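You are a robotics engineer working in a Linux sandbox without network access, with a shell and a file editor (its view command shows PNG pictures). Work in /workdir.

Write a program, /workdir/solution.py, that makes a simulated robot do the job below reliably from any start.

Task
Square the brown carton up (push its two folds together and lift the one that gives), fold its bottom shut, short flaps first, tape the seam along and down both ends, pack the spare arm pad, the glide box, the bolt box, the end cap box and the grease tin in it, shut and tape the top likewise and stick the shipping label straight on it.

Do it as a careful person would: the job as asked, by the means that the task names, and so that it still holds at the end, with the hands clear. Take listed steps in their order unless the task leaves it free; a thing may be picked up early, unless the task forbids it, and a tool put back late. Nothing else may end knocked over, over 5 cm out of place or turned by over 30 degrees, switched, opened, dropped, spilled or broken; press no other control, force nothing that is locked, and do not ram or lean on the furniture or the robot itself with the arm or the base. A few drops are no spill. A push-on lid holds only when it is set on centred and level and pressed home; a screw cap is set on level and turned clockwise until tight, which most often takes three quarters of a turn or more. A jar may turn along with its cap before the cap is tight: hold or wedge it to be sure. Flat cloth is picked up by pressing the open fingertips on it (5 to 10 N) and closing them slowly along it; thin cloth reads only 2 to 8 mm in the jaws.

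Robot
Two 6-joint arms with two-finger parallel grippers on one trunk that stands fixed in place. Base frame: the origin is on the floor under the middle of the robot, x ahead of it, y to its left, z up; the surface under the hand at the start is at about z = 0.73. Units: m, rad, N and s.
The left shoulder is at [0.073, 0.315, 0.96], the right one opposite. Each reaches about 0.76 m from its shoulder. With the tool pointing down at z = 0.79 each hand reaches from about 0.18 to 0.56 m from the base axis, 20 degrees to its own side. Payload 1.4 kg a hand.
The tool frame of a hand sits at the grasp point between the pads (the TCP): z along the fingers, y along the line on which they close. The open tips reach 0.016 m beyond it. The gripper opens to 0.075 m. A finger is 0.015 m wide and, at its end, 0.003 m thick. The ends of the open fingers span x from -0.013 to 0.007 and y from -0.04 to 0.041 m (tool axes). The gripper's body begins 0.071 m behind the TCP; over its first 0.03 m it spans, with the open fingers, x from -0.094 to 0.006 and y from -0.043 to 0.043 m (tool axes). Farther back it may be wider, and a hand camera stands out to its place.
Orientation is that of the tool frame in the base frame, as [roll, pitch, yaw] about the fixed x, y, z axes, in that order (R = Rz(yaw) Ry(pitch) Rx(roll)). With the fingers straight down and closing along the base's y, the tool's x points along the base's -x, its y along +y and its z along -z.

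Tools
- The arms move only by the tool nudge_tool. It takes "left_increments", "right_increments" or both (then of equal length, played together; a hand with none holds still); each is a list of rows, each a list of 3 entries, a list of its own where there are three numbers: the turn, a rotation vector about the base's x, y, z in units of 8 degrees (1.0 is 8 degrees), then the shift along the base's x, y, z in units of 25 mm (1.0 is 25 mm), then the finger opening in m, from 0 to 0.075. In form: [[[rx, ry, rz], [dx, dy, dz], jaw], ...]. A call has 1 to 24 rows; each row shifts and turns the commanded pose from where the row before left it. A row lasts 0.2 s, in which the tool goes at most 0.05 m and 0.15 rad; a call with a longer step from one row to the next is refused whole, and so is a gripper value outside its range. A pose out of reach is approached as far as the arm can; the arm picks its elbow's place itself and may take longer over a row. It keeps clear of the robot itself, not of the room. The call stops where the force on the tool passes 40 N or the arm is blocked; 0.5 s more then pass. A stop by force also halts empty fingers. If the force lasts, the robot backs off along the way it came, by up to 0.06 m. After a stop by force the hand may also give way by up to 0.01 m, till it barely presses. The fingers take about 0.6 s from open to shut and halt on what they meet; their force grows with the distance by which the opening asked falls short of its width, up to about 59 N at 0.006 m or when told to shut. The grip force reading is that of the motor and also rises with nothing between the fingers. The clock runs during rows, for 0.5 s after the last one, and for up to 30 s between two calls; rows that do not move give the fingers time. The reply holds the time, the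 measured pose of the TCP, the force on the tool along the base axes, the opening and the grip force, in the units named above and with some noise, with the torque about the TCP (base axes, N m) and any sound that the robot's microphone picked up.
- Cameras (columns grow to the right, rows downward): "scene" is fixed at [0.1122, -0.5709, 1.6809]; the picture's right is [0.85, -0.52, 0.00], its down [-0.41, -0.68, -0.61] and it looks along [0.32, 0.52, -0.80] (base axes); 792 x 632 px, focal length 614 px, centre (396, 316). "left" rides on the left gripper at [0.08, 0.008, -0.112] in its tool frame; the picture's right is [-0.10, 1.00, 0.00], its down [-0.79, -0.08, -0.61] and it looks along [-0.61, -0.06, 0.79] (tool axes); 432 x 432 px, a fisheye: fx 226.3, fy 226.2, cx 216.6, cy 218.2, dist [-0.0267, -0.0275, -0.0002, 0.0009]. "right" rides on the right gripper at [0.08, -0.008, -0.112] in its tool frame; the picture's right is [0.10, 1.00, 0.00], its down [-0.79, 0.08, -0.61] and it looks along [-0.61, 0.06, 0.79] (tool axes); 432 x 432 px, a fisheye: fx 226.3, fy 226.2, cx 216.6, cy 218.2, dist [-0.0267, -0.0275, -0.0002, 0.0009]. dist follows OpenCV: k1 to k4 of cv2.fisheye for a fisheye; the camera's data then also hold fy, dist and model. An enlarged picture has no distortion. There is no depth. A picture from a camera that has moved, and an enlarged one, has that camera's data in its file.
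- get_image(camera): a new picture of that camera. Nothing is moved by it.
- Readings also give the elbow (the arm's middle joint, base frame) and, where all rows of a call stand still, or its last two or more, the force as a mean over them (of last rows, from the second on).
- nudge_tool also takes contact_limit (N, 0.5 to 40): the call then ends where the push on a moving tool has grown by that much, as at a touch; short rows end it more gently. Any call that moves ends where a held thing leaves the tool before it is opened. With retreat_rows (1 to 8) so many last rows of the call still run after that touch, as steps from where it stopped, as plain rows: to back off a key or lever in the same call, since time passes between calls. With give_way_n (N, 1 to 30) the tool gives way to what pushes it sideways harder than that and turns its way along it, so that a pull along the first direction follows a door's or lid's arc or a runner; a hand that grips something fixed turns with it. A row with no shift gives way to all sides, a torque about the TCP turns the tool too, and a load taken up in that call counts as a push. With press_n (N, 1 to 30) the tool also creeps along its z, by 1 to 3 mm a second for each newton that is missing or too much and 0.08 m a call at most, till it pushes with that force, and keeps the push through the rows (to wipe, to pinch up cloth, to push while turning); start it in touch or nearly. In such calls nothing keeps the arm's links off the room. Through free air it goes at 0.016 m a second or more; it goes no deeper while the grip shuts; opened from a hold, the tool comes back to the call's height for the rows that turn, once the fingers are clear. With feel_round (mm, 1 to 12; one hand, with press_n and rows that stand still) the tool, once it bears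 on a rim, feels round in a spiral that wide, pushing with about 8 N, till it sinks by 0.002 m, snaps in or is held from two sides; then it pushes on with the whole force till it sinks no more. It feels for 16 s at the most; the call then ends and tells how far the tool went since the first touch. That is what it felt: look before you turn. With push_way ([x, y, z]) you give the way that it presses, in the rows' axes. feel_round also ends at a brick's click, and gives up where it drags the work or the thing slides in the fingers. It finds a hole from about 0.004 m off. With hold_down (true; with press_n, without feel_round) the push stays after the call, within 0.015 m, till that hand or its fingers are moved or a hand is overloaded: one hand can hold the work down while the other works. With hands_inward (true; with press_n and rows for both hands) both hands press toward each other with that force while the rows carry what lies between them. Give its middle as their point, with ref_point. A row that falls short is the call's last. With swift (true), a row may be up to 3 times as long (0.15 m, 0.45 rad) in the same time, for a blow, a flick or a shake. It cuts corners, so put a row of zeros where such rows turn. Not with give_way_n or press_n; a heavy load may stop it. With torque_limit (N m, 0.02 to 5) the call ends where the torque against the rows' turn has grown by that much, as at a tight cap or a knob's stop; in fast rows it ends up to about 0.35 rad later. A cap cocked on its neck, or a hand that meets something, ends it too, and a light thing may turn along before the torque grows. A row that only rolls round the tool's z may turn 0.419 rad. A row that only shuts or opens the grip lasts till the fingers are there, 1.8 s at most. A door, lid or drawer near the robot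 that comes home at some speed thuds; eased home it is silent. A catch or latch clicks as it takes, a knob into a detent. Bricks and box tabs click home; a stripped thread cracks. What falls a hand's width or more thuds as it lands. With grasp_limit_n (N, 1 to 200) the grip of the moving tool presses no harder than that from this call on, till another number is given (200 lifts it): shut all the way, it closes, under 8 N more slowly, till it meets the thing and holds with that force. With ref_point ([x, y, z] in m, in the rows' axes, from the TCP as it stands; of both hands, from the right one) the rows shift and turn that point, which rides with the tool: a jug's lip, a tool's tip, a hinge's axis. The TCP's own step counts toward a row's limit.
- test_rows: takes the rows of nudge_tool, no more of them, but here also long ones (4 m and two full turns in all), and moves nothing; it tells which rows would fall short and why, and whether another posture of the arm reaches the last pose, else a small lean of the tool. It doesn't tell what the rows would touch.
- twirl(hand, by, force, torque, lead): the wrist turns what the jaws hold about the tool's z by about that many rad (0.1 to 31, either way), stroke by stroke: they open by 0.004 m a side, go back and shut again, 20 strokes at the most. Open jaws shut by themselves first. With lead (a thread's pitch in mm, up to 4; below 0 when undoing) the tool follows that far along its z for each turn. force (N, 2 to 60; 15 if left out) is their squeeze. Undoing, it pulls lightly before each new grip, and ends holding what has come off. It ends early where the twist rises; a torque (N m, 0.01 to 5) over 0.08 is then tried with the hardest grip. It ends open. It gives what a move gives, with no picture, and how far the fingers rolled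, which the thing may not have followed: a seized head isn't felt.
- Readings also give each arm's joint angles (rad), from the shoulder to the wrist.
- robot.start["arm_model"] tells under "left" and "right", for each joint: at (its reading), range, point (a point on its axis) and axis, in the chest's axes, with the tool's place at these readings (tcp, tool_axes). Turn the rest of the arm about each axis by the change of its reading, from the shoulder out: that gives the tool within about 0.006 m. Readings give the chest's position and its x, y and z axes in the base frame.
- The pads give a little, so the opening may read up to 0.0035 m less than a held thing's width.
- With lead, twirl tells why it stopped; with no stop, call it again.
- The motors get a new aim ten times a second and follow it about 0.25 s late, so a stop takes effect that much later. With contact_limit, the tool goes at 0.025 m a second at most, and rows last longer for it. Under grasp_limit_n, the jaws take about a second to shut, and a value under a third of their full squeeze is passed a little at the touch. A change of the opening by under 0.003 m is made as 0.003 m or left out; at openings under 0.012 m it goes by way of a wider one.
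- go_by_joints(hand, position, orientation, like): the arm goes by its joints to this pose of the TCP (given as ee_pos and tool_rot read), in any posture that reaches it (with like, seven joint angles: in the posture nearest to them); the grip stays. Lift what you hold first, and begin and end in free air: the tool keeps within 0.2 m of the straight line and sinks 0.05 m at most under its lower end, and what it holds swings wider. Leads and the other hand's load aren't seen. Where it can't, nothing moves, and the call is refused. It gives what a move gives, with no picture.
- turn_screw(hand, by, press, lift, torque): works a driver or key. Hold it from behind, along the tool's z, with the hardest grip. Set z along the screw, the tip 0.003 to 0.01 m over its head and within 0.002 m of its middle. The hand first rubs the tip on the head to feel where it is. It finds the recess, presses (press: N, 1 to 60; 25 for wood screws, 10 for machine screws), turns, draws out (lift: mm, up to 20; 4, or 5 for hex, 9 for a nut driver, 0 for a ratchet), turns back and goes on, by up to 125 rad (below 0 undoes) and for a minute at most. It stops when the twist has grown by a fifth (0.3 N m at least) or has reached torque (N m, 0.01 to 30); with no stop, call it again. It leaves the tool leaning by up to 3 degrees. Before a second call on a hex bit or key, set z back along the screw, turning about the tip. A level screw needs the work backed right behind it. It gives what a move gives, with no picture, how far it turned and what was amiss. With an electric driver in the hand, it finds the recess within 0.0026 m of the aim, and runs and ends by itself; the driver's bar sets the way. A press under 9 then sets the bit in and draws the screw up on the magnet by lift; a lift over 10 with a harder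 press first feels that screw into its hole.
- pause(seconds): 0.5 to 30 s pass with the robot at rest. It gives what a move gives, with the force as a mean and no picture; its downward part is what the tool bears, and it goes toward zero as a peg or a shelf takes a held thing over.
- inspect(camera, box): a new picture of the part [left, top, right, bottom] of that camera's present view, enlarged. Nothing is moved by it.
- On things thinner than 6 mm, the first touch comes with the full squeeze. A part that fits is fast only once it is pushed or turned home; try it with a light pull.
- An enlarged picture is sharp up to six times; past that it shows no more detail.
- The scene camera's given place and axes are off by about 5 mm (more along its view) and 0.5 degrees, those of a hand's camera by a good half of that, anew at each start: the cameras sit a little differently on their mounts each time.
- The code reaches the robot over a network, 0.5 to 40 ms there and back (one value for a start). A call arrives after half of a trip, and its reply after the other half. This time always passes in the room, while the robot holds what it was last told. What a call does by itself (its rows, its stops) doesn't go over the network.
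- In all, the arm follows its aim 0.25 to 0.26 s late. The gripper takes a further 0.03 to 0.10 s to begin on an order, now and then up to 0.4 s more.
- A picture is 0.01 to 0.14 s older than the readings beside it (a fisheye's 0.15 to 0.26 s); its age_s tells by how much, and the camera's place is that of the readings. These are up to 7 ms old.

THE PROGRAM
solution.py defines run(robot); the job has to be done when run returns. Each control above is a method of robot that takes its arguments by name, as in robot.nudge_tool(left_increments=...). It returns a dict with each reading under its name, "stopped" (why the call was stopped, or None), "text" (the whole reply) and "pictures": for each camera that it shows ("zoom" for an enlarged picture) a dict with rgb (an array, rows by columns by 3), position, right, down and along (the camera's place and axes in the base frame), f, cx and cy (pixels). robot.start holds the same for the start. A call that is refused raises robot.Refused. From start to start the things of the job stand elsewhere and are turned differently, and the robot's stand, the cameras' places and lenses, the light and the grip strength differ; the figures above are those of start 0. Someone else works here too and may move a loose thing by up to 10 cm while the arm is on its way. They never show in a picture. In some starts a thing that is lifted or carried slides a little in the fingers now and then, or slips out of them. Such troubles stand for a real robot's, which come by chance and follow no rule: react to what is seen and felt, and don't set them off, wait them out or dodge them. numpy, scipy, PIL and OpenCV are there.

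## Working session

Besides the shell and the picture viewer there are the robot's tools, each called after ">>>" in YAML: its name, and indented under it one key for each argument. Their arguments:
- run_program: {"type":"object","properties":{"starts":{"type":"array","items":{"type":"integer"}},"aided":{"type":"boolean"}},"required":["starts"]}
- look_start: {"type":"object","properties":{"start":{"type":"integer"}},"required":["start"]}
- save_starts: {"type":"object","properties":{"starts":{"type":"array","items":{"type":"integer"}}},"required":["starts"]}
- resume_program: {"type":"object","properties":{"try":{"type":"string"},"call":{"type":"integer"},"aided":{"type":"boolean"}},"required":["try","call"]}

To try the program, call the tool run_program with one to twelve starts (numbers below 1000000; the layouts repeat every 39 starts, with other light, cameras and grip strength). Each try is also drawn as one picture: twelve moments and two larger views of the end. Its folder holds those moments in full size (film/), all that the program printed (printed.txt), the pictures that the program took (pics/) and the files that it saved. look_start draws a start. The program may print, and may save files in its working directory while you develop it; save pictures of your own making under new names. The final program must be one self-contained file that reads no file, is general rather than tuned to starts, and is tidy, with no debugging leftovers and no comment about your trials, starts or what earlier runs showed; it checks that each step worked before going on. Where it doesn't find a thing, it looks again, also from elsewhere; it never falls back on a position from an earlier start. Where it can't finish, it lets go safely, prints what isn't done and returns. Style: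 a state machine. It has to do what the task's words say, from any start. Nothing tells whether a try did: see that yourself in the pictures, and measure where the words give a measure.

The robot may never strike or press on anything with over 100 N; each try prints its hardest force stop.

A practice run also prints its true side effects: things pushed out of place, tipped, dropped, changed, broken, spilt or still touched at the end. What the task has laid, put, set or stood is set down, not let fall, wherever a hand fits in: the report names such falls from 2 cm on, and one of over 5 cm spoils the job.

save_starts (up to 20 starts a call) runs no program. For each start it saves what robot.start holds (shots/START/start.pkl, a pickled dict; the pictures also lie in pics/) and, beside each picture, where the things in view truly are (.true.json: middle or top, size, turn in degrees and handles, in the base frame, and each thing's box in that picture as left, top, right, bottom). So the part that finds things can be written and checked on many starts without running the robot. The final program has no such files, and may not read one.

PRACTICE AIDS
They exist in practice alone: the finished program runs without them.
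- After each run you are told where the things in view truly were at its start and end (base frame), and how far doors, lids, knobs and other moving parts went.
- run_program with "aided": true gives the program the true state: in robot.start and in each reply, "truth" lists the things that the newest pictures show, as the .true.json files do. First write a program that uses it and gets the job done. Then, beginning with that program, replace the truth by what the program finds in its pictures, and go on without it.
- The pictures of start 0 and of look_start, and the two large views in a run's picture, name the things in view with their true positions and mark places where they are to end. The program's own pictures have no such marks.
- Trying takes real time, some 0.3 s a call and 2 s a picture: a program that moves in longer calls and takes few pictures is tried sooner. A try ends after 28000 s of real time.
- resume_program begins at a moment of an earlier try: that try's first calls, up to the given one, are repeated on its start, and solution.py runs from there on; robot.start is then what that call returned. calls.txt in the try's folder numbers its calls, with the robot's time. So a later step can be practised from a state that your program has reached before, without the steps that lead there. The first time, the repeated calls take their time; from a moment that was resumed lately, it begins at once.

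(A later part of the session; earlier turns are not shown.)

```bash
cd /workdir; cat src/vision.py
```

```text
# ---------------------------------------------------------------- seeing

# Each colour against the table's grey: log(red / green), log(blue / green), log(green), how far each may stray,
# and how much it counts when it is darker than that.
COLOURS = np.array([[0, 0, 0], [0.18, -0.265, -0.3], [0.11, -0.225, 0.0], [0.41, -0.66, -0.5], [0.9, -0.11, -0.85],
                    [-0.29, 0.3, -0.5], [-0.55, -0.45, -0.5], [0, 0.01, -0.95], [0, 0.02, 0.25]])
STRAY = np.array([[0.07, 0.08, 0.8], [0.06, 0.08, 0.6], [0.05, 0.07, 0.25], [0.14, 0.2, 0.6], [0.28, 0.14, 0.7],
                  [0.15, 0.15, 0.6], [0.25, 0.2, 0.6], [0.07, 0.08, 0.33], [0.05, 0.06, 0.22]])
SHADE = vec(1, 0.7, 0.6, 0.7, 0.7, 0.7, 0.7, 0.15, 0.7)


def cast(parts, origin, rays):
    """Distance, colour and face normal of what each ray meets first; the table lies behind everything."""
    distance = np.where(rays[:, 2] < -0.01, (TABLE - origin[2]) / np.minimum(rays[:, 2], -0.01), 9.0)
    colour, normal = np.full(len(rays), GREY), np.tile(Z, (len(rays), 1))
    for part in parts:
        R = part.pose[:3, :3]
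        o, d = (origin - part.pose[:3, 3]) @ R, rays @ R + 1e-12
        near, far = -o / d - part.half / np.abs(d), -o / d + part.half / np.abs(d)
        if part.disc:
            a, b = d[:, 0] ** 2 + d[:, 1] ** 2, d[:, :2] @ o[:2]
            root = b * b - a * (o[:2] @ o[:2] - part.half[0] ** 2)
            chord = np.where(root > 0, np.sqrt(np.abs(root)), -1.0)
            near[:, :2], far[:, :2] = ((-b - chord) / a)[:, None], ((-b + chord) / a)[:, None]
        t = near.max(1)
        hit = (t < far.min(1)) & (t > 0) & (t < distance)
        distance[hit], colour[hit], normal[hit] = t[hit], part.colour, R.T[near[hit].argmax(1)]
    return distance, colour, normal


def edge_points(part, spacing):
    """Points along a part's edges, and the edges' directions there, in the part's frame."""
    h, points, ways = part.half, [], []
    if part.disc:
        a = np.arange(0, 2 * np.pi, min(0.4, spacing / h[0]))
        for z in (-h[2], h[2]):
            points.append(np.column_stack([h[0] * np.cos(a), h[0] * np.sin(a), 0 * a + z]))
            ways.append(np.column_stack([-np.sin(a), np.cos(a), 0 * a]))
    for i in () if part.disc else np.nonzero(h > 0.004)[0]:
        n = max(2, int(2 * h[i] / spacing))
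        for s, t in ((1, 1), (1, -1), (-1, 1), (-1, -1)):
            points.append(np.roll(np.column_stack([(np.arange(n) + 0.5) * 2 / n - 1, [s] * n, [t] * n]), i, 1) * h)
            ways.append(np.tile(np.eye(3)[i], (n, 1)))
    return np.vstack(points), np.vstack(ways)


class View:
    """One picture: its camera, its colours, and where the robot hides the scene."""

    def __init__(self, picture, pose=None):
        told = frame(np.column_stack([picture[k] for k in ('right', 'down', 'along')]), picture['position'])
        self.pose = told if pose is None else pose
        self.focal = vec(picture['f'], picture.get('fy', picture['f']))
        self.centre = vec(picture['cx'], picture['cy'])
        self.bulge = picture['dist'] if picture.get('model') == 'fisheye' else None
        logs = np.log(cv2.GaussianBlur(picture['rgb'].astype(np.float32), (0, 0), 0.6) + 8)
        self.tints = np.dstack([logs[..., 0] - logs[..., 1], logs[..., 2] - logs[..., 1], logs[..., 1]])
        self.shares = []
        self.free = np.zeros(logs.shape[:2], np.uint8)
        self.free[2:-2, 2:-2] = 1
        if self.bulge is not None:
            v, u = np.indices(self.free.shape)
            self.free[np.hypot(u - self.centre[0], v - self.centre[1]) > 0.98 * self.focal[0]] = 0

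    def bent(self, angle):
        k, square = self.bulge, angle * angle
        return 1 + square * (k[0] + square * (k[1] + square * (k[2] + square * k[3])))

    def project(self, points, pose=None):
        pose = self.pose if pose is None else pose
        p = (np.atleast_2d(points) - pose[:3, 3]) @ pose[:3, :3]
        if self.bulge is None:
            return self.centre + self.focal * p[..., :2] / np.maximum(p[..., 2:], 1e-3)
        r = np.hypot(p[..., :1], p[..., 1:2]) + 1e-12
        angle = np.minimum(np.arctan2(r, p[..., 2:]), 1.4)
        return self.centre + self.focal * p[..., :2] * (angle * self.bent(angle) / r)

    def rays(self, pixels, pose=None):
        pose = self.pose if pose is None else pose
        p = (np.atleast_2d(pixels) - self.centre) / self.focal
        r = np.hypot(p[:, :1], p[:, 1:]) + 1e-12
        angle = np.arctan(r)
        for _ in range(0 if self.bulge is None else 6):
            angle = np.minimum(r / self.bent(angle), 1.4)
        return np.hstack([p / r * np.sin(angle), np.cos(angle)]) @ pose[:3, :3].T

    def hide(self, points):
        """Masks what lies behind a convex piece of the robot."""
        if ((points - self.pose[:3, 3]) @ self.pose[:3, 2]).min() > 0.005:
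            hull = cv2.convexHull(np.clip(self.project(points), -5000, 5000).astype(np.int32))
            cv2.fillConvexPoly(self.free, hull, 0)

    def hide_balls(self, balls, margin):
        ring = np.exp(1j * np.arange(10) * np.pi / 5)[:, None]
        for ball in balls:
            axes = tool(ball[:3], ball[:3] - self.pose[:3, 3], self.pose[:3, 0])
            self.hide(ball[:3] + (ball[3] + margin) * (ring.real * axes[:3, 0] + ring.imag * axes[:3, 1]))

    def sample(self, pixels, layer=None):
        """Colours at pixels given in a table of any shape, and whether the scene shows there."""
        layer = self.tints if layer is None else layer
        count = pixels.size // 2
        at = np.resize(pixels.astype(np.float32), (count // 1024 + 1, 1024, 2))
        values = cv2.remap(layer, at, None, cv2.INTER_LINEAR).reshape(-1, *layer.shape[2:])[:count]
        free = cv2.remap(self.free, at, None, cv2.INTER_NEAREST).ravel()[:count]
        return values.reshape(pixels.shape[:-1] + layer.shape[2:]), free.reshape(pixels.shape[:-1]) > 0

    def table_grey(self):
        """The commonest colour on the table's top."""
        spots = np.stack(np.meshgrid(np.arange(0.27, 0.75, 0.01), np.arange(-0.6, 0.6, 0.01), [TABLE]), -1)
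        tints, free = self.sample(self.project(spots.reshape(-1, 3)))
        tints = tints[free & (tints[:, 2] > 4.2)]
        mode = np.zeros(3)
        for width in (0.15, 0.1, 0.06, 0.04, 0.03, 0.03):
            weight = np.exp(-((tints - mode)[:, :2] ** 2).sum(1) / (2 * width ** 2)) + 1e-12
            mode = weight @ tints / weight.sum()
        return mode.astype(np.float32)

    def share(self, colour):
        """A picture of how clearly each pixel has this colour and no other."""
        if not self.shares:
            like = [likeness(self.tints, c).astype(np.float32) for c in range(len(COLOURS))]
            self.shares = [one * one / (sum(like) + 0.05) for one in like]
        return self.shares[colour]


def likeness(tints, colour):
    """How like a colour (or one colour for each row) these balanced tints are, from 0 to 1."""
    off = (tints - COLOURS[colour]) / STRAY[colour]
    off[..., 2] *= np.where(off[..., 2] < 0, SHADE[colour], 1)
    return np.exp(-(off ** 2).sum(-1) / 2)


def linear(tints):
    """Tints as amounts of light, which mix evenly across an edge; brightness counts less than hue."""
    return np.exp(tints[..., 2:]) * np.concatenate([np.exp(tints[..., :2]) - 1, 0 * tints[..., 2:] + 0.25], -1)


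class Outline:
    """The edges of some parts that show from a place, with the colours that belong on their two sides."""

    def __init__(self, origin, focal, parts, others, spacing):
        found = [edge_points(part, spacing) for part in parts]
        self.owner = np.concatenate([np.full(len(points), i) for i, (points, _) in enumerate(found)])
        self.local, ways = (np.vstack(column) for column in zip(*found))
        self.ways = np.einsum('nij,nj->ni', np.array([part.pose[:3, :3] for part in parts])[self.owner], ways)
        rays = self.points(parts) - origin
        distance = np.linalg.norm(rays, axis=1)
        rays /= distance[:, None]
        self.across = np.cross(rays, self.ways)
        self.across /= np.linalg.norm(self.across, axis=1)[:, None] + 1e-9
        fan = np.vstack([rays + pixels / focal * self.across for pixels in (0, -1.6, 1.6)])
        depth, colour, face = (a.reshape(3, -1, *a.shape[1:]) for a in cast(parts + others, origin, fan))
        self.sides = colour[1:].T
        crease = np.abs((face[1] * face[2]).sum(1)) < 0.9
        leap = np.abs(depth[1] - depth[2]) > 0.12 * distance
        self.keep((depth[0] > distance - 0.0015) & ((colour[1] != colour[2]) | crease | leap))

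    def keep(self, chosen):
        for name in ('owner', 'local', 'ways', 'across', 'sides'):
            setattr(self, name, getattr(self, name)[chosen])

    def points(self, parts):
        poses = np.array([part.pose for part in parts])[self.owner]
        return np.einsum('nij,nj->ni', poses[:, :3, :3], self.local) + poses[:, :3, 3]

    def lay_on(self, view, pose, parts):
        """Keeps what the picture can show, and gives its pixels and their normals."""
        self.keep(view.sample(view.project(self.points(parts), pose))[1])
        points = self.points(parts)
        pixels = view.project(points, pose)
        along = view.project(points + 0.002 * self.ways, pose) - pixels
        return pixels, along[:, ::-1] * [-1, 1] / (np.linalg.norm(along, axis=1)[:, None] + 1e-9)


def match(view, pixels, normals, sides, spread):
    """For each edge point: how far along its normal the picture has such an edge, and how sure that is."""
    reach = int(2.5 * spread) + 1
    steps = np.arange(-reach - 3, reach + 4.0)
    tints, free = view.sample(pixels[:, None] + steps[:, None] * normals[:, None])
    before, after = (tints[:, :-6] + tints[:, 1:-5]) / 2, (tints[:, 6:] + tints[:, 5:-1]) / 2
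    fits = likeness(before, sides[:, :1]) * likeness(after, sides[:, 1:])
    contrast = linear(COLOURS[sides[:, 1]]) - linear(COLOURS[sides[:, 0]])
    size, values = (contrast ** 2).sum(1)[:, None], linear(tints)
    slope = np.where(size > 0, ((values[:, 2:] - values[:, :-2]) @ contrast[:, :, None])[..., 0] / (size + 1e-9),
                     2.5 * np.abs(tints[:, 2:, 2] - tints[:, :-2, 2]))
    low, middle, high = slope[:, 1:-3], slope[:, 2:-2], slope[:, 3:-1]
    peak = (middle >= low) & (middle > high) & free[:, :-6] & free[:, 6:]
    offsets = steps[3:-3] + (high - low) / np.maximum(2 * (2 * middle - low - high), 1e-6) * peak
    score = peak * np.sqrt(fits) * np.clip(middle / 0.25, 0, 1) ** 2 * np.exp(-offsets ** 2 / (2 * spread ** 2))
    best = np.arange(len(score)), score.argmax(1)
    return offsets[best], score[best] / (score.sum(1) + 0.08)


def nudged(pose, x):
    """A pose shifted by x[:3] and turned by x[3:], both along its own axes."""
    return pose @ frame(rot(x[3:]), x[:3])


def fit(build, x, sigma, views, others=(), spreads=(6, 4, 3, 2, 1.5, 1.3), spacing=0.01, likely=None):
    """Moves the numbers x till the parts and cameras that build(x) gives agree with the pictures' edges.

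    Returns them, how unsure each still is, and the share of the outline that was met."""
    likely, x, sigma = (np.array(a, float) for a in (x if likely is None else likely, x, sigma))
    for spread in spreads:
        parts, poses = build(x)
        tried = [build(x + 1e-3 * step) for step in np.diag(sigma)]
        rows = []
        for i, view in enumerate(views):
            outline = Outline(poses[i][:3, 3], view.focal[0], parts, list(others), spacing)
            pixels, normals = outline.lay_on(view, poses[i], parts)
            slopes = [((view.project(outline.points(p), c[i]) - pixels) * normals).sum(1) * 1e3 for p, c in tried]
            rows.append(np.column_stack(slopes + list(match(view, pixels, normals, outline.sides, spread))))
        rows = np.vstack(rows)
        slopes, offset, sure = rows[:, :-2], rows[:, -2], rows[:, -1]
        step = np.zeros(len(x))
        for width in (2 * spread, spread, 0.6 * spread, 0.6 * spread):
            weight = sure / (1 + ((offset - slopes @ step) / width) ** 2) ** 2 / (1 + spread) ** 2
            firmness = (slopes.T * weight) @ slopes + np.eye(len(x))
            step = np.linalg.solve(firmness, slopes.T @ (weight * offset) - (x - likely) / sigma)
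        x = x + step * sigma
    met = (sure > 0.4) & (np.abs(offset - slopes @ step) < 1.5)
    return x, sigma * np.sqrt(np.diag(np.linalg.inv(firmness))), met.sum() / (len(met) + 5)


def colour_scores(parts, centre, views, moves, blur):
    """For each move (x, y, yaw about the centre): how well the moved parts lie over their colours, up to about 0.7."""
    total, count = np.zeros(len(moves)), 1e-9
    cos, sin = np.cos(moves[:, 2:]), np.sin(moves[:, 2:])
    spacing = max(np.linalg.norm(part.half) for part in parts) / 7
    for view in views:
        outline = Outline(view.pose[:3, 3], view.focal[0], parts, [], spacing)
        points = outline.points(parts) - centre
        pixels = blur * view.focal[0] / np.linalg.norm(centre - view.pose[:3, 3])
        for colour in {part.colour for part in parts}:
            inward = (outline.sides == colour) @ [-1, 1]
            chosen = inward != 0
            layer = cv2.GaussianBlur(view.share(colour), (0, 0), 0.6 * pixels)
            seen = []
            for way in (1, -1):
                p = points[chosen] + way * blur * inward[chosen, None] * outline.across[chosen]
                p = np.stack([cos * p[:, 0] - sin * p[:, 1] + moves[:, :1], sin * p[:, 0] + cos * p[:, 1] + moves[:, 1:2],
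                              0 * cos + p[:, 2]], -1)
                seen.append(view.sample(view.project(p + centre), layer))
            total += ((seen[0][0] - seen[1][0]) * (seen[0][1] & seen[1][1])).sum(1)
            count += chosen.sum()
    return total / count


def search(parts, centre, views, reach, swing):
    """The move on the table, within reach and swing, that lays the parts best over their colours, and its score."""
    size = max(np.linalg.norm((part.pose[:3, 3] - centre)[:2]) + np.linalg.norm(part.half[:2]) for part in parts)
    best, spans = np.zeros(3), vec(reach, reach, swing)
    for step in (0.015, 0.005):
        steps = vec(step, step, min(0.3, 1.3 * step / size))
        axes = [np.linspace(-span, span, 2 * int(np.ceil(span / s)) + 1) for span, s in zip(spans, steps)]
        moves = best + np.stack(np.meshgrid(*axes), -1).reshape(-1, 3)
        scores = colour_scores(parts, centre, views, moves, 0.003 + 0.5 * step)
        best, spans = moves[scores.argmax()], np.minimum(steps, spans)
    return best, scores.max()
```

```bash
cd /workdir; cat src/eyes.py src/job.py dev/spy.py dev/common.py
```

```text
# ---------------------------------------------------------------- knowing where things are

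ITEMS = ('spare arm pad', 'glide box', 'bolt box', 'grease tin', 'end cap box')
CAMERAS = ('scene',) + HANDS
STRAY_SIGMA = vec(0.007, 0.005, 0.004, 0.05, 0.02, 0.04, 0.003, 0.004, 0.002)
MOUNT_SIGMA = {'scene': vec(0.005, 0.005, 0.008, 0.009, 0.009, 0.009)}
MOUNT_SIGMA['left'] = MOUNT_SIGMA['right'] = vec(0.002, 0.002, 0.003, 0.005, 0.005, 0.005)
SHAKE_SIGMA = vec(0.0007, 0.0007, 0.0007, 0.004, 0.004, 0.004)
WRIST_LEVER = 0.21
FLAT = 2 * DEG
SPREADS = (12, 9, 6, 4, 3, 2, 1.5, 1.3)
WELL_MET, BARELY_MET = 0.45, 0.25

Held = namedtuple('Held', 'name pose balls weight')


class Eyes:
    """Keeps the places of the carton and the other things, and brings them up to date from pictures."""

    def __init__(self, robot, arms):
        self.robot, self.arms = robot, arms
        self.mount = {camera: np.zeros(6) for camera in CAMERAS}
        self.fitting = {hand: inv(read_pose(robot.start, hand)) @ View(robot.start['pictures'][hand]).pose for hand in HANDS}
        self.scene = View(robot.start['pictures']['scene'])
        self.grey, self.things, self.carton = {}, {}, None

    def camera_pose(self, view, stray, mount):
        if view.camera == 'scene':
            return nudged(view.pose_told, mount)
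        return nudged(self.arms[view.camera].true_pose(view.angles, stray) @ self.fitting[view.camera], mount)

    def look(self, *cameras):
        return [self.view_of(camera, self.robot.get_image(camera=camera)['pictures'][camera]) for camera in cameras]

    def overlook(self, point, radius):
        """The fixed camera's enlarged picture of what lies round a point."""
        size = vec(*self.scene.free.shape[::-1])
        half = np.minimum(radius * self.scene.focal / np.linalg.norm(point - self.scene.pose[:3, 3]), size / 2 - 1)
        middle = np.clip(self.scene.project(point)[0], half, size - half)
        corners = np.r_[middle - half, middle + half].astype(int).tolist()
        return [self.view_of('scene', self.robot.inspect(camera='scene', box=corners)['pictures']['zoom'])]

    def view_of(self, camera, picture):
        """A picture with its camera's true pose, its colours balanced and the arms masked."""
        view = View(picture)
        view.camera, view.pose_told, stray = camera, view.pose, None
        if camera in HANDS:
            view.angles, stray = inverse(camera, view.pose @ inv(self.fitting[camera]))[0], self.arms[camera].stray
        view.pose = self.camera_pose(view, stray, self.mount[camera])
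        for hand in HANDS:
            angles, jaw = self.arms.read(hand), self.arms.opening(hand)
            balls = self.arms[hand].balls(angles, jaw, False)
            view.hide_balls(balls[:ARM_BALLS - 3] if hand == camera else balls, 0.008)
            for hull in hand_hulls(jaw, 0.0025) if hand == camera else ():
                view.hide(apply(self.arms.pose(hand), hull))
        if camera not in self.grey:
            self.grey[camera] = view.table_grey()
        view.tints -= self.grey[camera]
        return view

    def parts(self, *but):
        """All that is known to be there, the held things too, but for those named."""
        poses = dict(self.things)
        poses.update({arm.held.name: self.arms.pose(arm.hand) @ arm.held.pose for arm in self.arms.arm.values() if arm.held})
        parts = [part for name, pose in poses.items() if name not in but for part in placed(pose, SHAPES[name])]
        return parts + (self.carton.parts() if self.carton and 'carton' not in but else [])

    @staticmethod
    def hunt(shape, guess, views, reach, swing):
        """The pose near a guess at which a shape lies best over its colours, and its score."""
        sectors, found = int(np.ceil(swing / 0.4)) or 1, []
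        for yaw in np.linspace(-swing, swing, 2 * sectors + 1)[1::2]:
            pose = slid(guess, (0, 0, yaw))
            move, score = search(placed(pose, shape), pose[:3, 3], views, reach, swing / sectors)
            found.append((slid(pose, move), score))
        return max(found, key=lambda pair: pair[1])

    def first_look(self, views):
        """Finds the carton and the boards roughly, each in the picture that shows it best."""
        flat = Carton(np.eye(4), LYING, FLAT, np.zeros(4))
        wanted = {'carton': (flat.parts(), level(0.45, 0.08, 0), 0.22, 0.8),
                  'order board': (SHAPES['order board'], level(0.52, 0.36, 0), 0.22, 0.6),
                  'packing board': (SHAPES['packing board'], level(0.52, -0.38, 0), 0.22, 0.6)}
        for name, (shape, guess, reach, swing) in wanted.items():
            found = [(self.hunt(shape, guess, [view], reach, swing), view.camera) for view in views]
            (pose, score), _ = max(found, key=lambda one: one[0][1] * (1.5 if one[1] == 'scene' else 1))
            if score < 0.15:
                raise Trouble(f"can't see the {name}")
            self.things[name] = pose
        self.carton = flat._replace(place=self.things.pop('carton'))

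    def find_small_things(self, views):
        """Finds what lies on the two boards."""
        order, packing = (raised(self.things[name], BOARD) for name in ('order board', 'packing board'))
        wanted = {name: (SHAPES[name], order, 0 if SHAPES[name][0].disc else np.pi / 2) for name in ITEMS}
        wanted['gun'] = (SHAPES['gun'], raised(packing, GUN_HEIGHT), 0.8)
        wanted['feeder'] = (SHAPES['feeder'] + placed(LABEL_ON_FEEDER, SHAPES['label']), packing, 0.8)
        for name, (shape, guess, swing) in wanted.items():
            self.things[name], score = self.hunt(shape, guess, views, 0.18, swing)
            if score < 0.05:
                raise Trouble(f"can't see the {name}")
        self.things['label'] = self.things['feeder'] @ LABEL_ON_FEEDER

    def calibrate(self, views, spreads):
        """Fits the strays of the arms, the mounts of the cameras and the places of all things to the pictures."""
        names, carton = list(self.things), self.carton.parts()

        def unpack(x):
            strays = dict(zip(HANDS, x[:18].reshape(2, 9) + np.outer(x[[3, 12]], WRIST_LEVER * np.eye(9)[6])))
            return strays, dict(zip(CAMERAS, x[18:36].reshape(3, 6))), x[36:].reshape(-1, 3)

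        def build(x):
            strays, mounts, moves = unpack(x)
            parts = placed(slid(self.carton.place, moves[0]) @ inv(self.carton.place), carton)
            for name, move in zip(names, moves[1:]):
                parts += placed(slid(self.things[name], move), SHAPES[name])
            return parts, [self.camera_pose(view, strays.get(view.camera), mounts[view.camera]) for view in views]

        strays = [self.arms[hand].stray - self.arms[hand].stray[3] * WRIST_LEVER * np.eye(9)[6] for hand in HANDS]
        x = np.concatenate(strays + [self.mount[camera] for camera in CAMERAS] + [np.zeros(3 + 3 * len(names))])
        sigma = np.concatenate([STRAY_SIGMA] * 2 + [MOUNT_SIGMA[c] for c in CAMERAS] + [(0.03, 0.03, 0.1)] * (1 + len(names)))
        x, _, met = fit(build, x, sigma, views, spreads=spreads, spacing=0.015, likely=0 * x)
        strays, self.mount, moves = unpack(x)
        self.carton = self.carton._replace(place=slid(self.carton.place, moves[0]))
        self.things = {name: slid(self.things[name], move) for name, move in zip(names, moves[1:])}
        for hand in HANDS:
            self.arms[hand].set_stray(strays[hand])
        for view in views:
            view.pose = self.camera_pose(view, strays.get(view.camera), self.mount[view.camera])
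        return met

    def fit_carton(self, guess, views, opening, flaps):
        """The carton near a guess that agrees best with the pictures; opening and flaps tell how unsure those are."""
        def carton(x):
            return Carton(slid(guess.place, x), guess.stance, guess.opening + x[3], guess.flaps + x[4:])

        sigma = np.r_[0.02, 0.02, 0.1, opening, np.ones(4) * flaps] + 1e-5
        x, _, met = fit(lambda x: (carton(x).parts(), [view.pose for view in views]), np.zeros(8), sigma, views,
                        self.parts('carton'), SPREADS)
        return carton(x), met

    def find_carton(self, views, guesses=None, opening=0.0, flaps=0.02):
        """Brings the carton up to date, looking farther round if it isn't where it was thought to be."""
        guesses = guesses or [self.carton]
        found = [self.fit_carton(guess, views, opening, flaps) for guess in guesses]
        if max(met for _, met in found) < WELL_MET:
            for guess in guesses:
                place, _ = self.hunt(placed(inv(guess.place), guess.parts()), guess.place, views, 0.13, 0.8)
                found.append(self.fit_carton(guess._replace(place=place), views, opening, flaps))
        carton, met = max(found, key=lambda pair: pair[1])
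        note('carton', met=[m for _, m in found], carton=carton, views=views)  # dev
        if met < BARELY_MET:
            raise Trouble("can't make out the carton")
        self.carton = carton
        return carton


# ---------------------------------------------------------------- the job

LEANS = range(4, 60, 2)
TUBE_X = 0.5


class Job:
    """The states of the job: each does one step, checks it and names the next."""

    def __init__(self, robot):
        self.arms = Arms(robot)
        self.eyes = Eyes(robot, self.arms)

    def travel(self, goals, jaws=None, but=()):
        self.arms.travel(goals, self.eyes.parts(*but), jaws)

    def look_at_carton(self, *hands, **unsure):
        views = self.eyes.overlook(self.eyes.carton.middle()[:3, 3], 0.3) + self.eyes.look(*hands)
        return self.eyes.find_carton(views, **unsure)

    def corridor(self, x):
        """The place midway between the two boards at x, turned along them."""
        lines = []
        for name, side in (('order board', 1), ('packing board', -1)):
            board = self.eyes.things[name]
            slope = np.tan(heading(board))
            across = SHAPES[name][0].half[1] * np.hypot(1, slope)
            lines.append((board[1, 3] + slope * (x - board[0, 3]) - side * across, np.arctan(slope)))
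        return level(x, *np.mean(lines, 0))

    def survey(self):
        """Finds everything, and learns from the same pictures how arms and cameras stray."""
        arms, eyes = self.arms, self.eyes
        self.travel({hand: park(hand) for hand in HANDS})
        views = eyes.look(*CAMERAS)
        eyes.first_look(views)
        eyes.calibrate(views, (14, 10, 7, 5, 3))
        eyes.find_small_things(views)
        middle = eyes.carton.middle()[:3, 3]
        for view in SURVEY:
            goals = {}
            for hand in HANDS:
                more = arms[hand].easiest(lambda more: survey_pose(hand, middle, view, more), range(0, 50, 5))
                goals[hand] = survey_pose(hand, middle, view, more)
            self.travel(goals)
            views += eyes.look(*HANDS)
        self.travel({hand: park(hand) for hand in HANDS}, dict(left=0, right=0))
        met = eyes.calibrate(views, (10, 7, 5, 3))
        eyes.find_small_things(views[:3] + views[-2:])
        met = eyes.calibrate(views, (4, 3, 2, 1.5, 1.3))
        note('survey', met=met, views=views)  # dev
        if met < WELL_MET:
            raise Trouble("the pictures don't agree")
        return 'centre'

    def centre(self):
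        """Drags the flat carton to the middle between the boards, where there is room at both folds."""
        arms = self.arms
        place = self.look_at_carton().place
        goal = self.corridor(TUBE_X) @ shift(0, WIDTH / 2, 0)
        spots = dict(left=(-0.02, 0.07, 0.01), right=(-0.02, -0.13, 0.014))

        def tips(hand, place, height, lean):
            return slanted(hand, place, spots[hand] + height * Z, lean, 10)

        lean = {h: arms[h].easiest(lambda f: [tips(h, p, 0.04, f) for p in (place, goal)], LEANS) for h in HANDS}
        self.travel({h: tips(h, place, 0.04, lean[h]) for h in HANDS}, dict(left=0, right=0))
        place = self.look_at_carton(*HANDS).place
        arms.move({h: [tips(h, place, z, lean[h]) for z in (0.015, -0.002)] for h in HANDS}, 0.012)
        arms.stay(2, pushes={h: -4 * Z for h in HANDS})
        arms.move({h: tips(h, goal, -0.002, lean[h]) for h in HANDS}, 0.012)
        say('dragged')  # dev
        arms.stay(pushes={h: 0 * Z for h in HANDS}, rest=0)
        arms.move({h: raised(arms.pose(h), 0.05) for h in HANDS})
        self.eyes.carton = self.eyes.carton._replace(place=goal)
        return 'squeeze'

    def squeeze(self):
        """Pushes the folds together till the carton gives, and lifts the right one."""
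        arms = self.arms
        place = self.eyes.carton.place @ shift(-0.03, 0, 0)
        tilt, toe = dict(left=30, right=VARIANT['tilt']), dict(left=8, right=VARIANT['toe'])

        def tip(hand, y, z, lean=None):
            toed = place @ shift(0, y, 0) @ turn(SIDE[hand] * toe[hand] * DEG * Z)
            return slanted(hand, toed, z * Z, lean or leans[hand], tilt[hand])

        def at(hand):
            return apply(inv(place), arms.tip(hand))

        fold = dict(left=LEFT_FOLD, right=RIGHT_FOLD)
        leans = {h: arms[h].easiest(lambda f: tip(h, fold[h], 0.03, f), LEANS) for h in HANDS}
        self.travel({h: tip(h, fold[h] + SIDE[h] * 0.01, 0.035) for h in HANDS}, dict(left=0, right=0))
        place = self.look_at_carton(*HANDS).place @ shift(-0.03, 0, 0)
        arms.move({h: tip(h, fold[h] + SIDE[h] * 0.01, 0.02) for h in HANDS})
        arms.settle(*HANDS)
        arms.move({h: tip(h, fold[h] + SIDE[h] * 0.01, -0.004) for h in HANDS}, 0.008)
        floor = {h: at(h)[2] for h in HANDS}
        note('touch', left=at('left') * 1000, right=at('right') * 1000, leans=leans)  # dev
        arms.stay(pushes=dict(left=-3 * Z), rest=0)
        height = floor['right'] + VARIANT['height']
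        arms.move(dict(right=[tip('right', RIGHT_FOLD - 0.016, height), tip('right', RIGHT_FOLD - 0.008, height)]), 0.005)
        arms.settle('right')
        note('ready', right=at('right') * 1000, over=(at('right')[2] - floor['right']) * 1000)  # dev
        arms.move(dict(right=tip('right', RIGHT_FOLD + 0.009, height + 0.001)), 0.005)
        stop, grip = at('left'), at('right')
        note('clamp', left=stop * 1000, right=grip * 1000, span=(stop - grip)[1] * 1000)  # dev
        across = place[:3, 1]

        def press(force, openings, step=0.008):
            rights = []
            for a in openings:
                p = grip + right_fold(a) + 0.00033 * force * Y
                lean = max(leans['right'], arms['right'].easiest(lambda f: tip('right', p[1], p[2], f), LEANS))
                rights.append(tip('right', p[1], p[2], lean))
            arms.move(dict(left=tip('left', stop[1] - 0.00033 * force, stop[2] - 0.003), right=rights), step,
                      pushes=dict(left=-3 * Z - force * across, right=force * across))
            return np.linalg.norm(stop - grip) - np.linalg.norm(at('left') - at('right'))

        for force, opening in ((4, 2), (7, 3), (7, 11), (10, 11), (13, 11), (16, 11), (20, 11), (25, 12), (30, 12)):
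            closer = press(force, [opening])
            opened = peek('f%d closer %.1f' % (force, closer * 1000))  # dev
            if closer > 0.012 + 0.001 * force:
                raise Trouble('a fingertip slipped off its fold')
            if opened > 5:  # dev
                break  # dev
        for force, opening in ((0.8 * force, 16), (0.5 * force, 22), (5, 35)):
            closer = press(force, [opening])
        peek('gave closer %.1f' % (closer * 1000))  # dev
        if closer < 0.012:
            raise Trouble("the carton didn't give")
        press(2, range(40, 86, 5), 0.012)
        peek('upright')  # dev
        press(0, range(80, 20, -10), 0.025)
        peek('let down')  # dev
        return None


def run(robot):
    job, state = Job(robot), 'survey'
    job, state = spy(job, state)  # dev
    while state:
        try:
            state = getattr(job, state)()
            state = mark(state)  # dev
        except Trouble as trouble:
            print(state, trouble)
            peek('trouble')  # dev
            return

# ---------------------------------------------------------------- dev only
import pickle, time, base64
np.set_printoptions(precision=1, suppress=True, linewidth=200)
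class Spy:
    def __init__(s, robot):
        s.robot, s.start, s.Refused, s.n, s.truth, s.shots = robot, robot.start, robot.Refused, 0, {}, []
        s.log = open('log.txt', 'w'); s.box = None; s.gauge = np.eye(4); s.marks = {}; s.clock = 0
        s.take(robot.start)
    def take(s, r):
        s.now = r.get('truth') or []
        for t in s.now: s.truth[t['name']] = t
        if s.now: s.box = truth_carton(s.now, s.box)
    def __getattr__(s, name):
        def call(**kw):
            s.n += 1; r = getattr(s.robot, name)(**kw); s.clock = r.get('clock', s.clock)
            if name in ('get_image', 'inspect'): s.take(r)
            odd = {k: v for k, v in r.items() if not (k.startswith(('left_', 'right_', 'chest')) or 'stops so far' in k or 'joints allow' in k or 'times; it' in k or k in ('text', 'clock', 'pictures', 'truth', 'taken', 'arm_model')) and v is not None}
            if odd and not QUIET(odd): log('   !', name, str(odd)[:170])
            return r
        return call
QUIET = lambda odd: False
def log(*a): print(SPY.n, *a, file=SPY.log, flush=True)
def fmt(v):
    if isinstance(v, float): return '%.2f' % v
    if isinstance(v, (list, tuple)): return '[' + ' '.join(map(fmt, v)) + ']'
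    if isinstance(v, dict): return '{' + ' '.join(k[:1] + ':' + fmt(x) for k, x in v.items()) + '}'
    return ' '.join(str(v).split())
def true_text():
    if not SPY.box: return ''
    K, th, fl = SPY.box; K = SPY.gauge @ K
    ends = ['/'.join('%.0f' % fl[w, e] if (w, e) in fl else '?' for w in WALLS) for e in (-1, 1)]
    return 'T[%.3f %.3f %.3f] a[%.2f %.2f %.2f] b%.0f tilt %.0f open %.1f bot %s top %s' % (*K[:3, 3], *K[:3, 0], np.arctan2(-K[0, 1], K[1, 1]) / DEG, np.arcsin(K[2, 1]) / DEG, th / DEG, *ends)
def state_of():
    j = SPY.job; plain = lambda o: {k: v for k, v in o.__dict__.items() if k not in ('robot', 'arms', 'eyes', 'arm', 'scene', 'reply', 'held', 'carton')}
    return dict(job=plain(j), eyes=plain(j.eyes), arms={h: plain(j.arms[h]) for h in HANDS}, held={h: j.arms[h].held and tuple(j.arms[h].held) for h in HANDS},
                carton=j.eyes.carton and tuple(j.eyes.carton), n=SPY.n, gauge=SPY.gauge, box=SPY.box, truth=SPY.truth, reply={k: v for k, v in j.arms.reply.items() if k not in ('pictures', 'text', 'truth')})
def restore(j, st):
    j.__dict__.update(st['job']); j.eyes.__dict__.update(st['eyes']); j.eyes.carton = st['carton'] and Carton(*st['carton'])
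    for h in HANDS: j.arms[h].__dict__.update(st['arms'][h]); j.arms[h].held = st['held'][h] and Held(*st['held'][h])
def note(tag, views=None, carton=None, thing=None, **kw):
    text = ' '.join(k + ' ' + fmt(v) for k, v in kw.items())
    if tag == 'survey' and SPY.box:
        E = SPY.job.eyes; SPY.gauge = E.carton.middle() @ inv(SPY.box[0]); SPY.gauge = slid(np.eye(4), (*SPY.gauge[:2, 3], heading(SPY.gauge)))
        text += ' gauge ' + off(E.carton.middle(), SPY.box[0]); P = _true_poses(SPY.truth.values())
        text += ''.join(' | %s %.0f %.0f %.0f' % (n[:5], *((E.things[n] - SPY.gauge @ P[n])[:2, 3] * 1000), 0 if 'tin' in n else ((heading(E.things[n]) - heading(SPY.gauge @ P[n])) / DEG + 90) % 180 - 90) for n in P)
    if carton:
        M = carton.middle(); text += ' at %.3f %.3f %.0f open %.0f flaps %s' % (*carton.place[:2, 3], heading(carton.place) / DEG, carton.opening / DEG, '/'.join('%.0f' % a for a in carton.flaps / DEG))
        if SPY.box:
            K = SPY.gauge @ SPY.box[0]; text += ' err %s %.1f ' % (fmt((M - K)[:3, 3] * 1000), ((np.arctan2(M[1, 1], M[0, 1]) - np.arctan2(K[1, 1], K[0, 1])) / DEG + 90) % 180 - 90) + true_text()[true_text().index('tilt'):]
    if thing:
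        name, pose = thing; P = _true_poses(SPY.truth.values()); text += ' ' + name + ' at %.3f %.3f %.3f %.0f' % (*pose[:3, 3], heading(pose) / DEG) + (' err ' + fmt(off(pose, SPY.gauge @ P[name])) if name in P else '')
    log(tag, text)
    if views:
        pickle.dump(dict(state=state_of(), found=carton and tuple(carton), thing=thing, views=[(v.camera, v.call, v.meta, v.reply) for v in views]), open('n%04d_%s.pkl' % (SPY.n, tag.replace(' ', '_')), 'wb'))
def say(tag, *hands):
    A = SPY.job.arms
    for h in hands or HANDS:
        T, C = A.pose(h), A[h].goal
        log('  ', tag, h[0], 'dp', fmt(((T - C)[:3, 3] * 1000).round().astype(int)), 'F', fmt(A.force(h)), 'jaw %.1f' % (1000 * A.opening(h)))
def peek(tag, radius=0.27):
    E = SPY.job.eyes
    if not SPY.box: log('  ', tag); return 0
    E.overlook(SPY.box[0][:3, 3], radius); log('  ', tag, true_text(), 'F', *[fmt(SPY.job.arms.force(h).round().astype(int)) for h in HANDS]); return SPY.box[1] / DEG
def mark(state):
    SPY.marks[state] = pickle.loads(pickle.dumps(dict(state_of(), state=state))); pickle.dump(SPY.marks, open('marks.pkl', 'wb')); log('== %s t=%.0f' % (state, SPY.clock))
    return None if state == STOP else state
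_view_of = Eyes.view_of
def view_of(self, camera, picture):
    v = _view_of(self, camera, picture); v.call = SPY.n; v.meta = {k: x for k, x in picture.items() if k != 'rgb'}
    v.reply = {k: x for k, x in self.arms.reply.items() if k.startswith(('left_', 'right_'))}; return v
Eyes.view_of = view_of
def spy(job, state):
    global SPY
    SPY = Spy(job.arms.robot); SPY.job = job; job.arms.robot = job.eyes.robot = SPY
    if STATE:
        restore(job, STATE); SPY.n, SPY.gauge, SPY.box, state = STATE['n'], STATE['gauge'], STATE['box'], STATE['state']; SPY.truth = dict(STATE['truth'], **SPY.truth)
    return job, state
np.set_printoptions(precision=3,suppress=True,linewidth=190)
WALLS=('front','left','back','right')
def truth_carton(things, old=None):
    T={t['name'][13:]:t for t in things if t['name'].startswith('brown carton')}
    th=[T[w+' wall']['now'] for w in('left','right') if w+' wall' in T]+[180-T[w+' wall']['now'] for w in('back',) if w+' wall' in T]
    if not th and not old: return None
    th=np.mean(th)*DEG if th else old[1]
    W=dict(zip(WALLS,wall_frames(th))); A=[];B=[]; fl=dict(old[2]) if old else {}
    for i,w in enumerate(WALLS):
        t=T.get(w+' wall') if w!='front' else T.get('')
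        if t: A.append(W[w][:3,3]); B.append(t['centre'])
        for e,n in((-1,'bottom'),(1,'top')):
            t=T.get(f'{w} {n} flap')
            if t:
                a=t['now']*DEG; out=e*np.cos(a)*X+np.sin(a)*Z; inw=np.cos(a)*Z-e*np.sin(a)*X
                F=W[w]@frame(np.column_stack([out,np.cross(inw,out),inw]),e*CREASES[i%2]*X); fl[w,e]=t['now']
                A+=[F[:3,3],apply(F,[FLAP/2,0,0]),F[:3,3]+0.1*np.cross(F[:3,0],F[:3,2])]; B+=[t['pivot'],t['centre'],vec(*t['pivot'])+0.1*vec(*t['axis'])]
    if len(A)<3: return old
    A,B=np.array(A),np.array(B,float); a,b=A.mean(0),B.mean(0)
    R=Rotation.align_vectors(B-b,A-a)[0].as_matrix()
    return frame(R,b-R@a),th,fl
NAMES={'order board':('order board',90),'packing board':('packing board',90),'label feeder':('feeder',90),'shipping label':('label',90),'red tape gun':('gun',0)}
def true_poses(things):
    P={}
    for t in things:
        n,a=NAMES.get(t['name'],(t['name'],0))
        if n in SHAPES: P[n]=frame(rot(Z*(t.get('yaw',0)+a)*DEG),t['centre'])@shift(0.005*(n=='feeder')*np.sign(np.cos((t.get('yaw',0)+a)*DEG)),0,0 if n in('gun','label') else -SHAPES[n][0].half[2])
    return P
def off(A,B,period=180): return '%5.1f %5.1f %5.1f mm %4.1f deg'%(*(A-B)[:3,3]*1000,((heading(A)-heading(B))/DEG+period/2)%period-period/2)
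def draw(view,rgb,parts,k=1,col=(0,255,0),im=None,others=[]):
    if im is None:
        im=cv2.resize(np.ascontiguousarray(rgb[:,:,::-1]),None,fx=k,fy=k,interpolation=cv2.INTER_CUBIC)
    if not parts: return im
    P=np.vstack([apply(p.pose,edge_points(p,0.004)[0]) for p in parts]); o=view.pose[:3,3]; d=np.linalg.norm(P-o,axis=1)
    ok=(cast(parts+others,o,(P-o)/d[:,None])[0]>d-0.002)&view.sample(view.project(P))[1]
    u=((view.project(P[ok])+0.5)*k-0.5).round().astype(int); im[u[:,1].clip(0,im.shape[0]-1),u[:,0].clip(0,im.shape[1]-1)]=col
    return im
_true_poses=true_poses
def true_poses(things):
    P=_true_poses(things)
    if 'order board' not in P and 'spare arm pad' in P and 'glide box' in P:
        a=P['spare arm pad']; d=P['glide box'][:3,3]-a[:3,3]; yaw=heading(a)-np.pi/2
        if d@vec(np.cos(yaw),np.sin(yaw),0)<0: yaw+=np.pi
        P['order board']=level(*a[:2,3],yaw)@shift(0.095,0,0); P['order board guessed']=P['order board']
    if 'packing board' not in P and 'gun' in P: P['packing board']=level(*P['gun'][:2,3],heading(P['gun']))@shift(0.0065,-0.086,0); P['packing board guessed']=P['packing board']
    P={k:v for k,v in P.items() if 'guessed' not in k}
    return P
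_true_poses2=true_poses
def true_poses(things):
    P=_true_poses2(things)
    if 'label' in P and abs(P['label'][2,3]-0.817)<0.002:
        B=level(*P['label'][:2,3],(heading(P['label'])+np.pi/2)%np.pi-np.pi/2)@shift(-0.0143,0.07,0)
        P.setdefault('packing board',B); P.setdefault('gun',B@shift(-0.0065,0.086,BOARD+GUN_HEIGHT)); P.setdefault('feeder',B@shift(0.0453,-0.07,BOARD))
    return P
```

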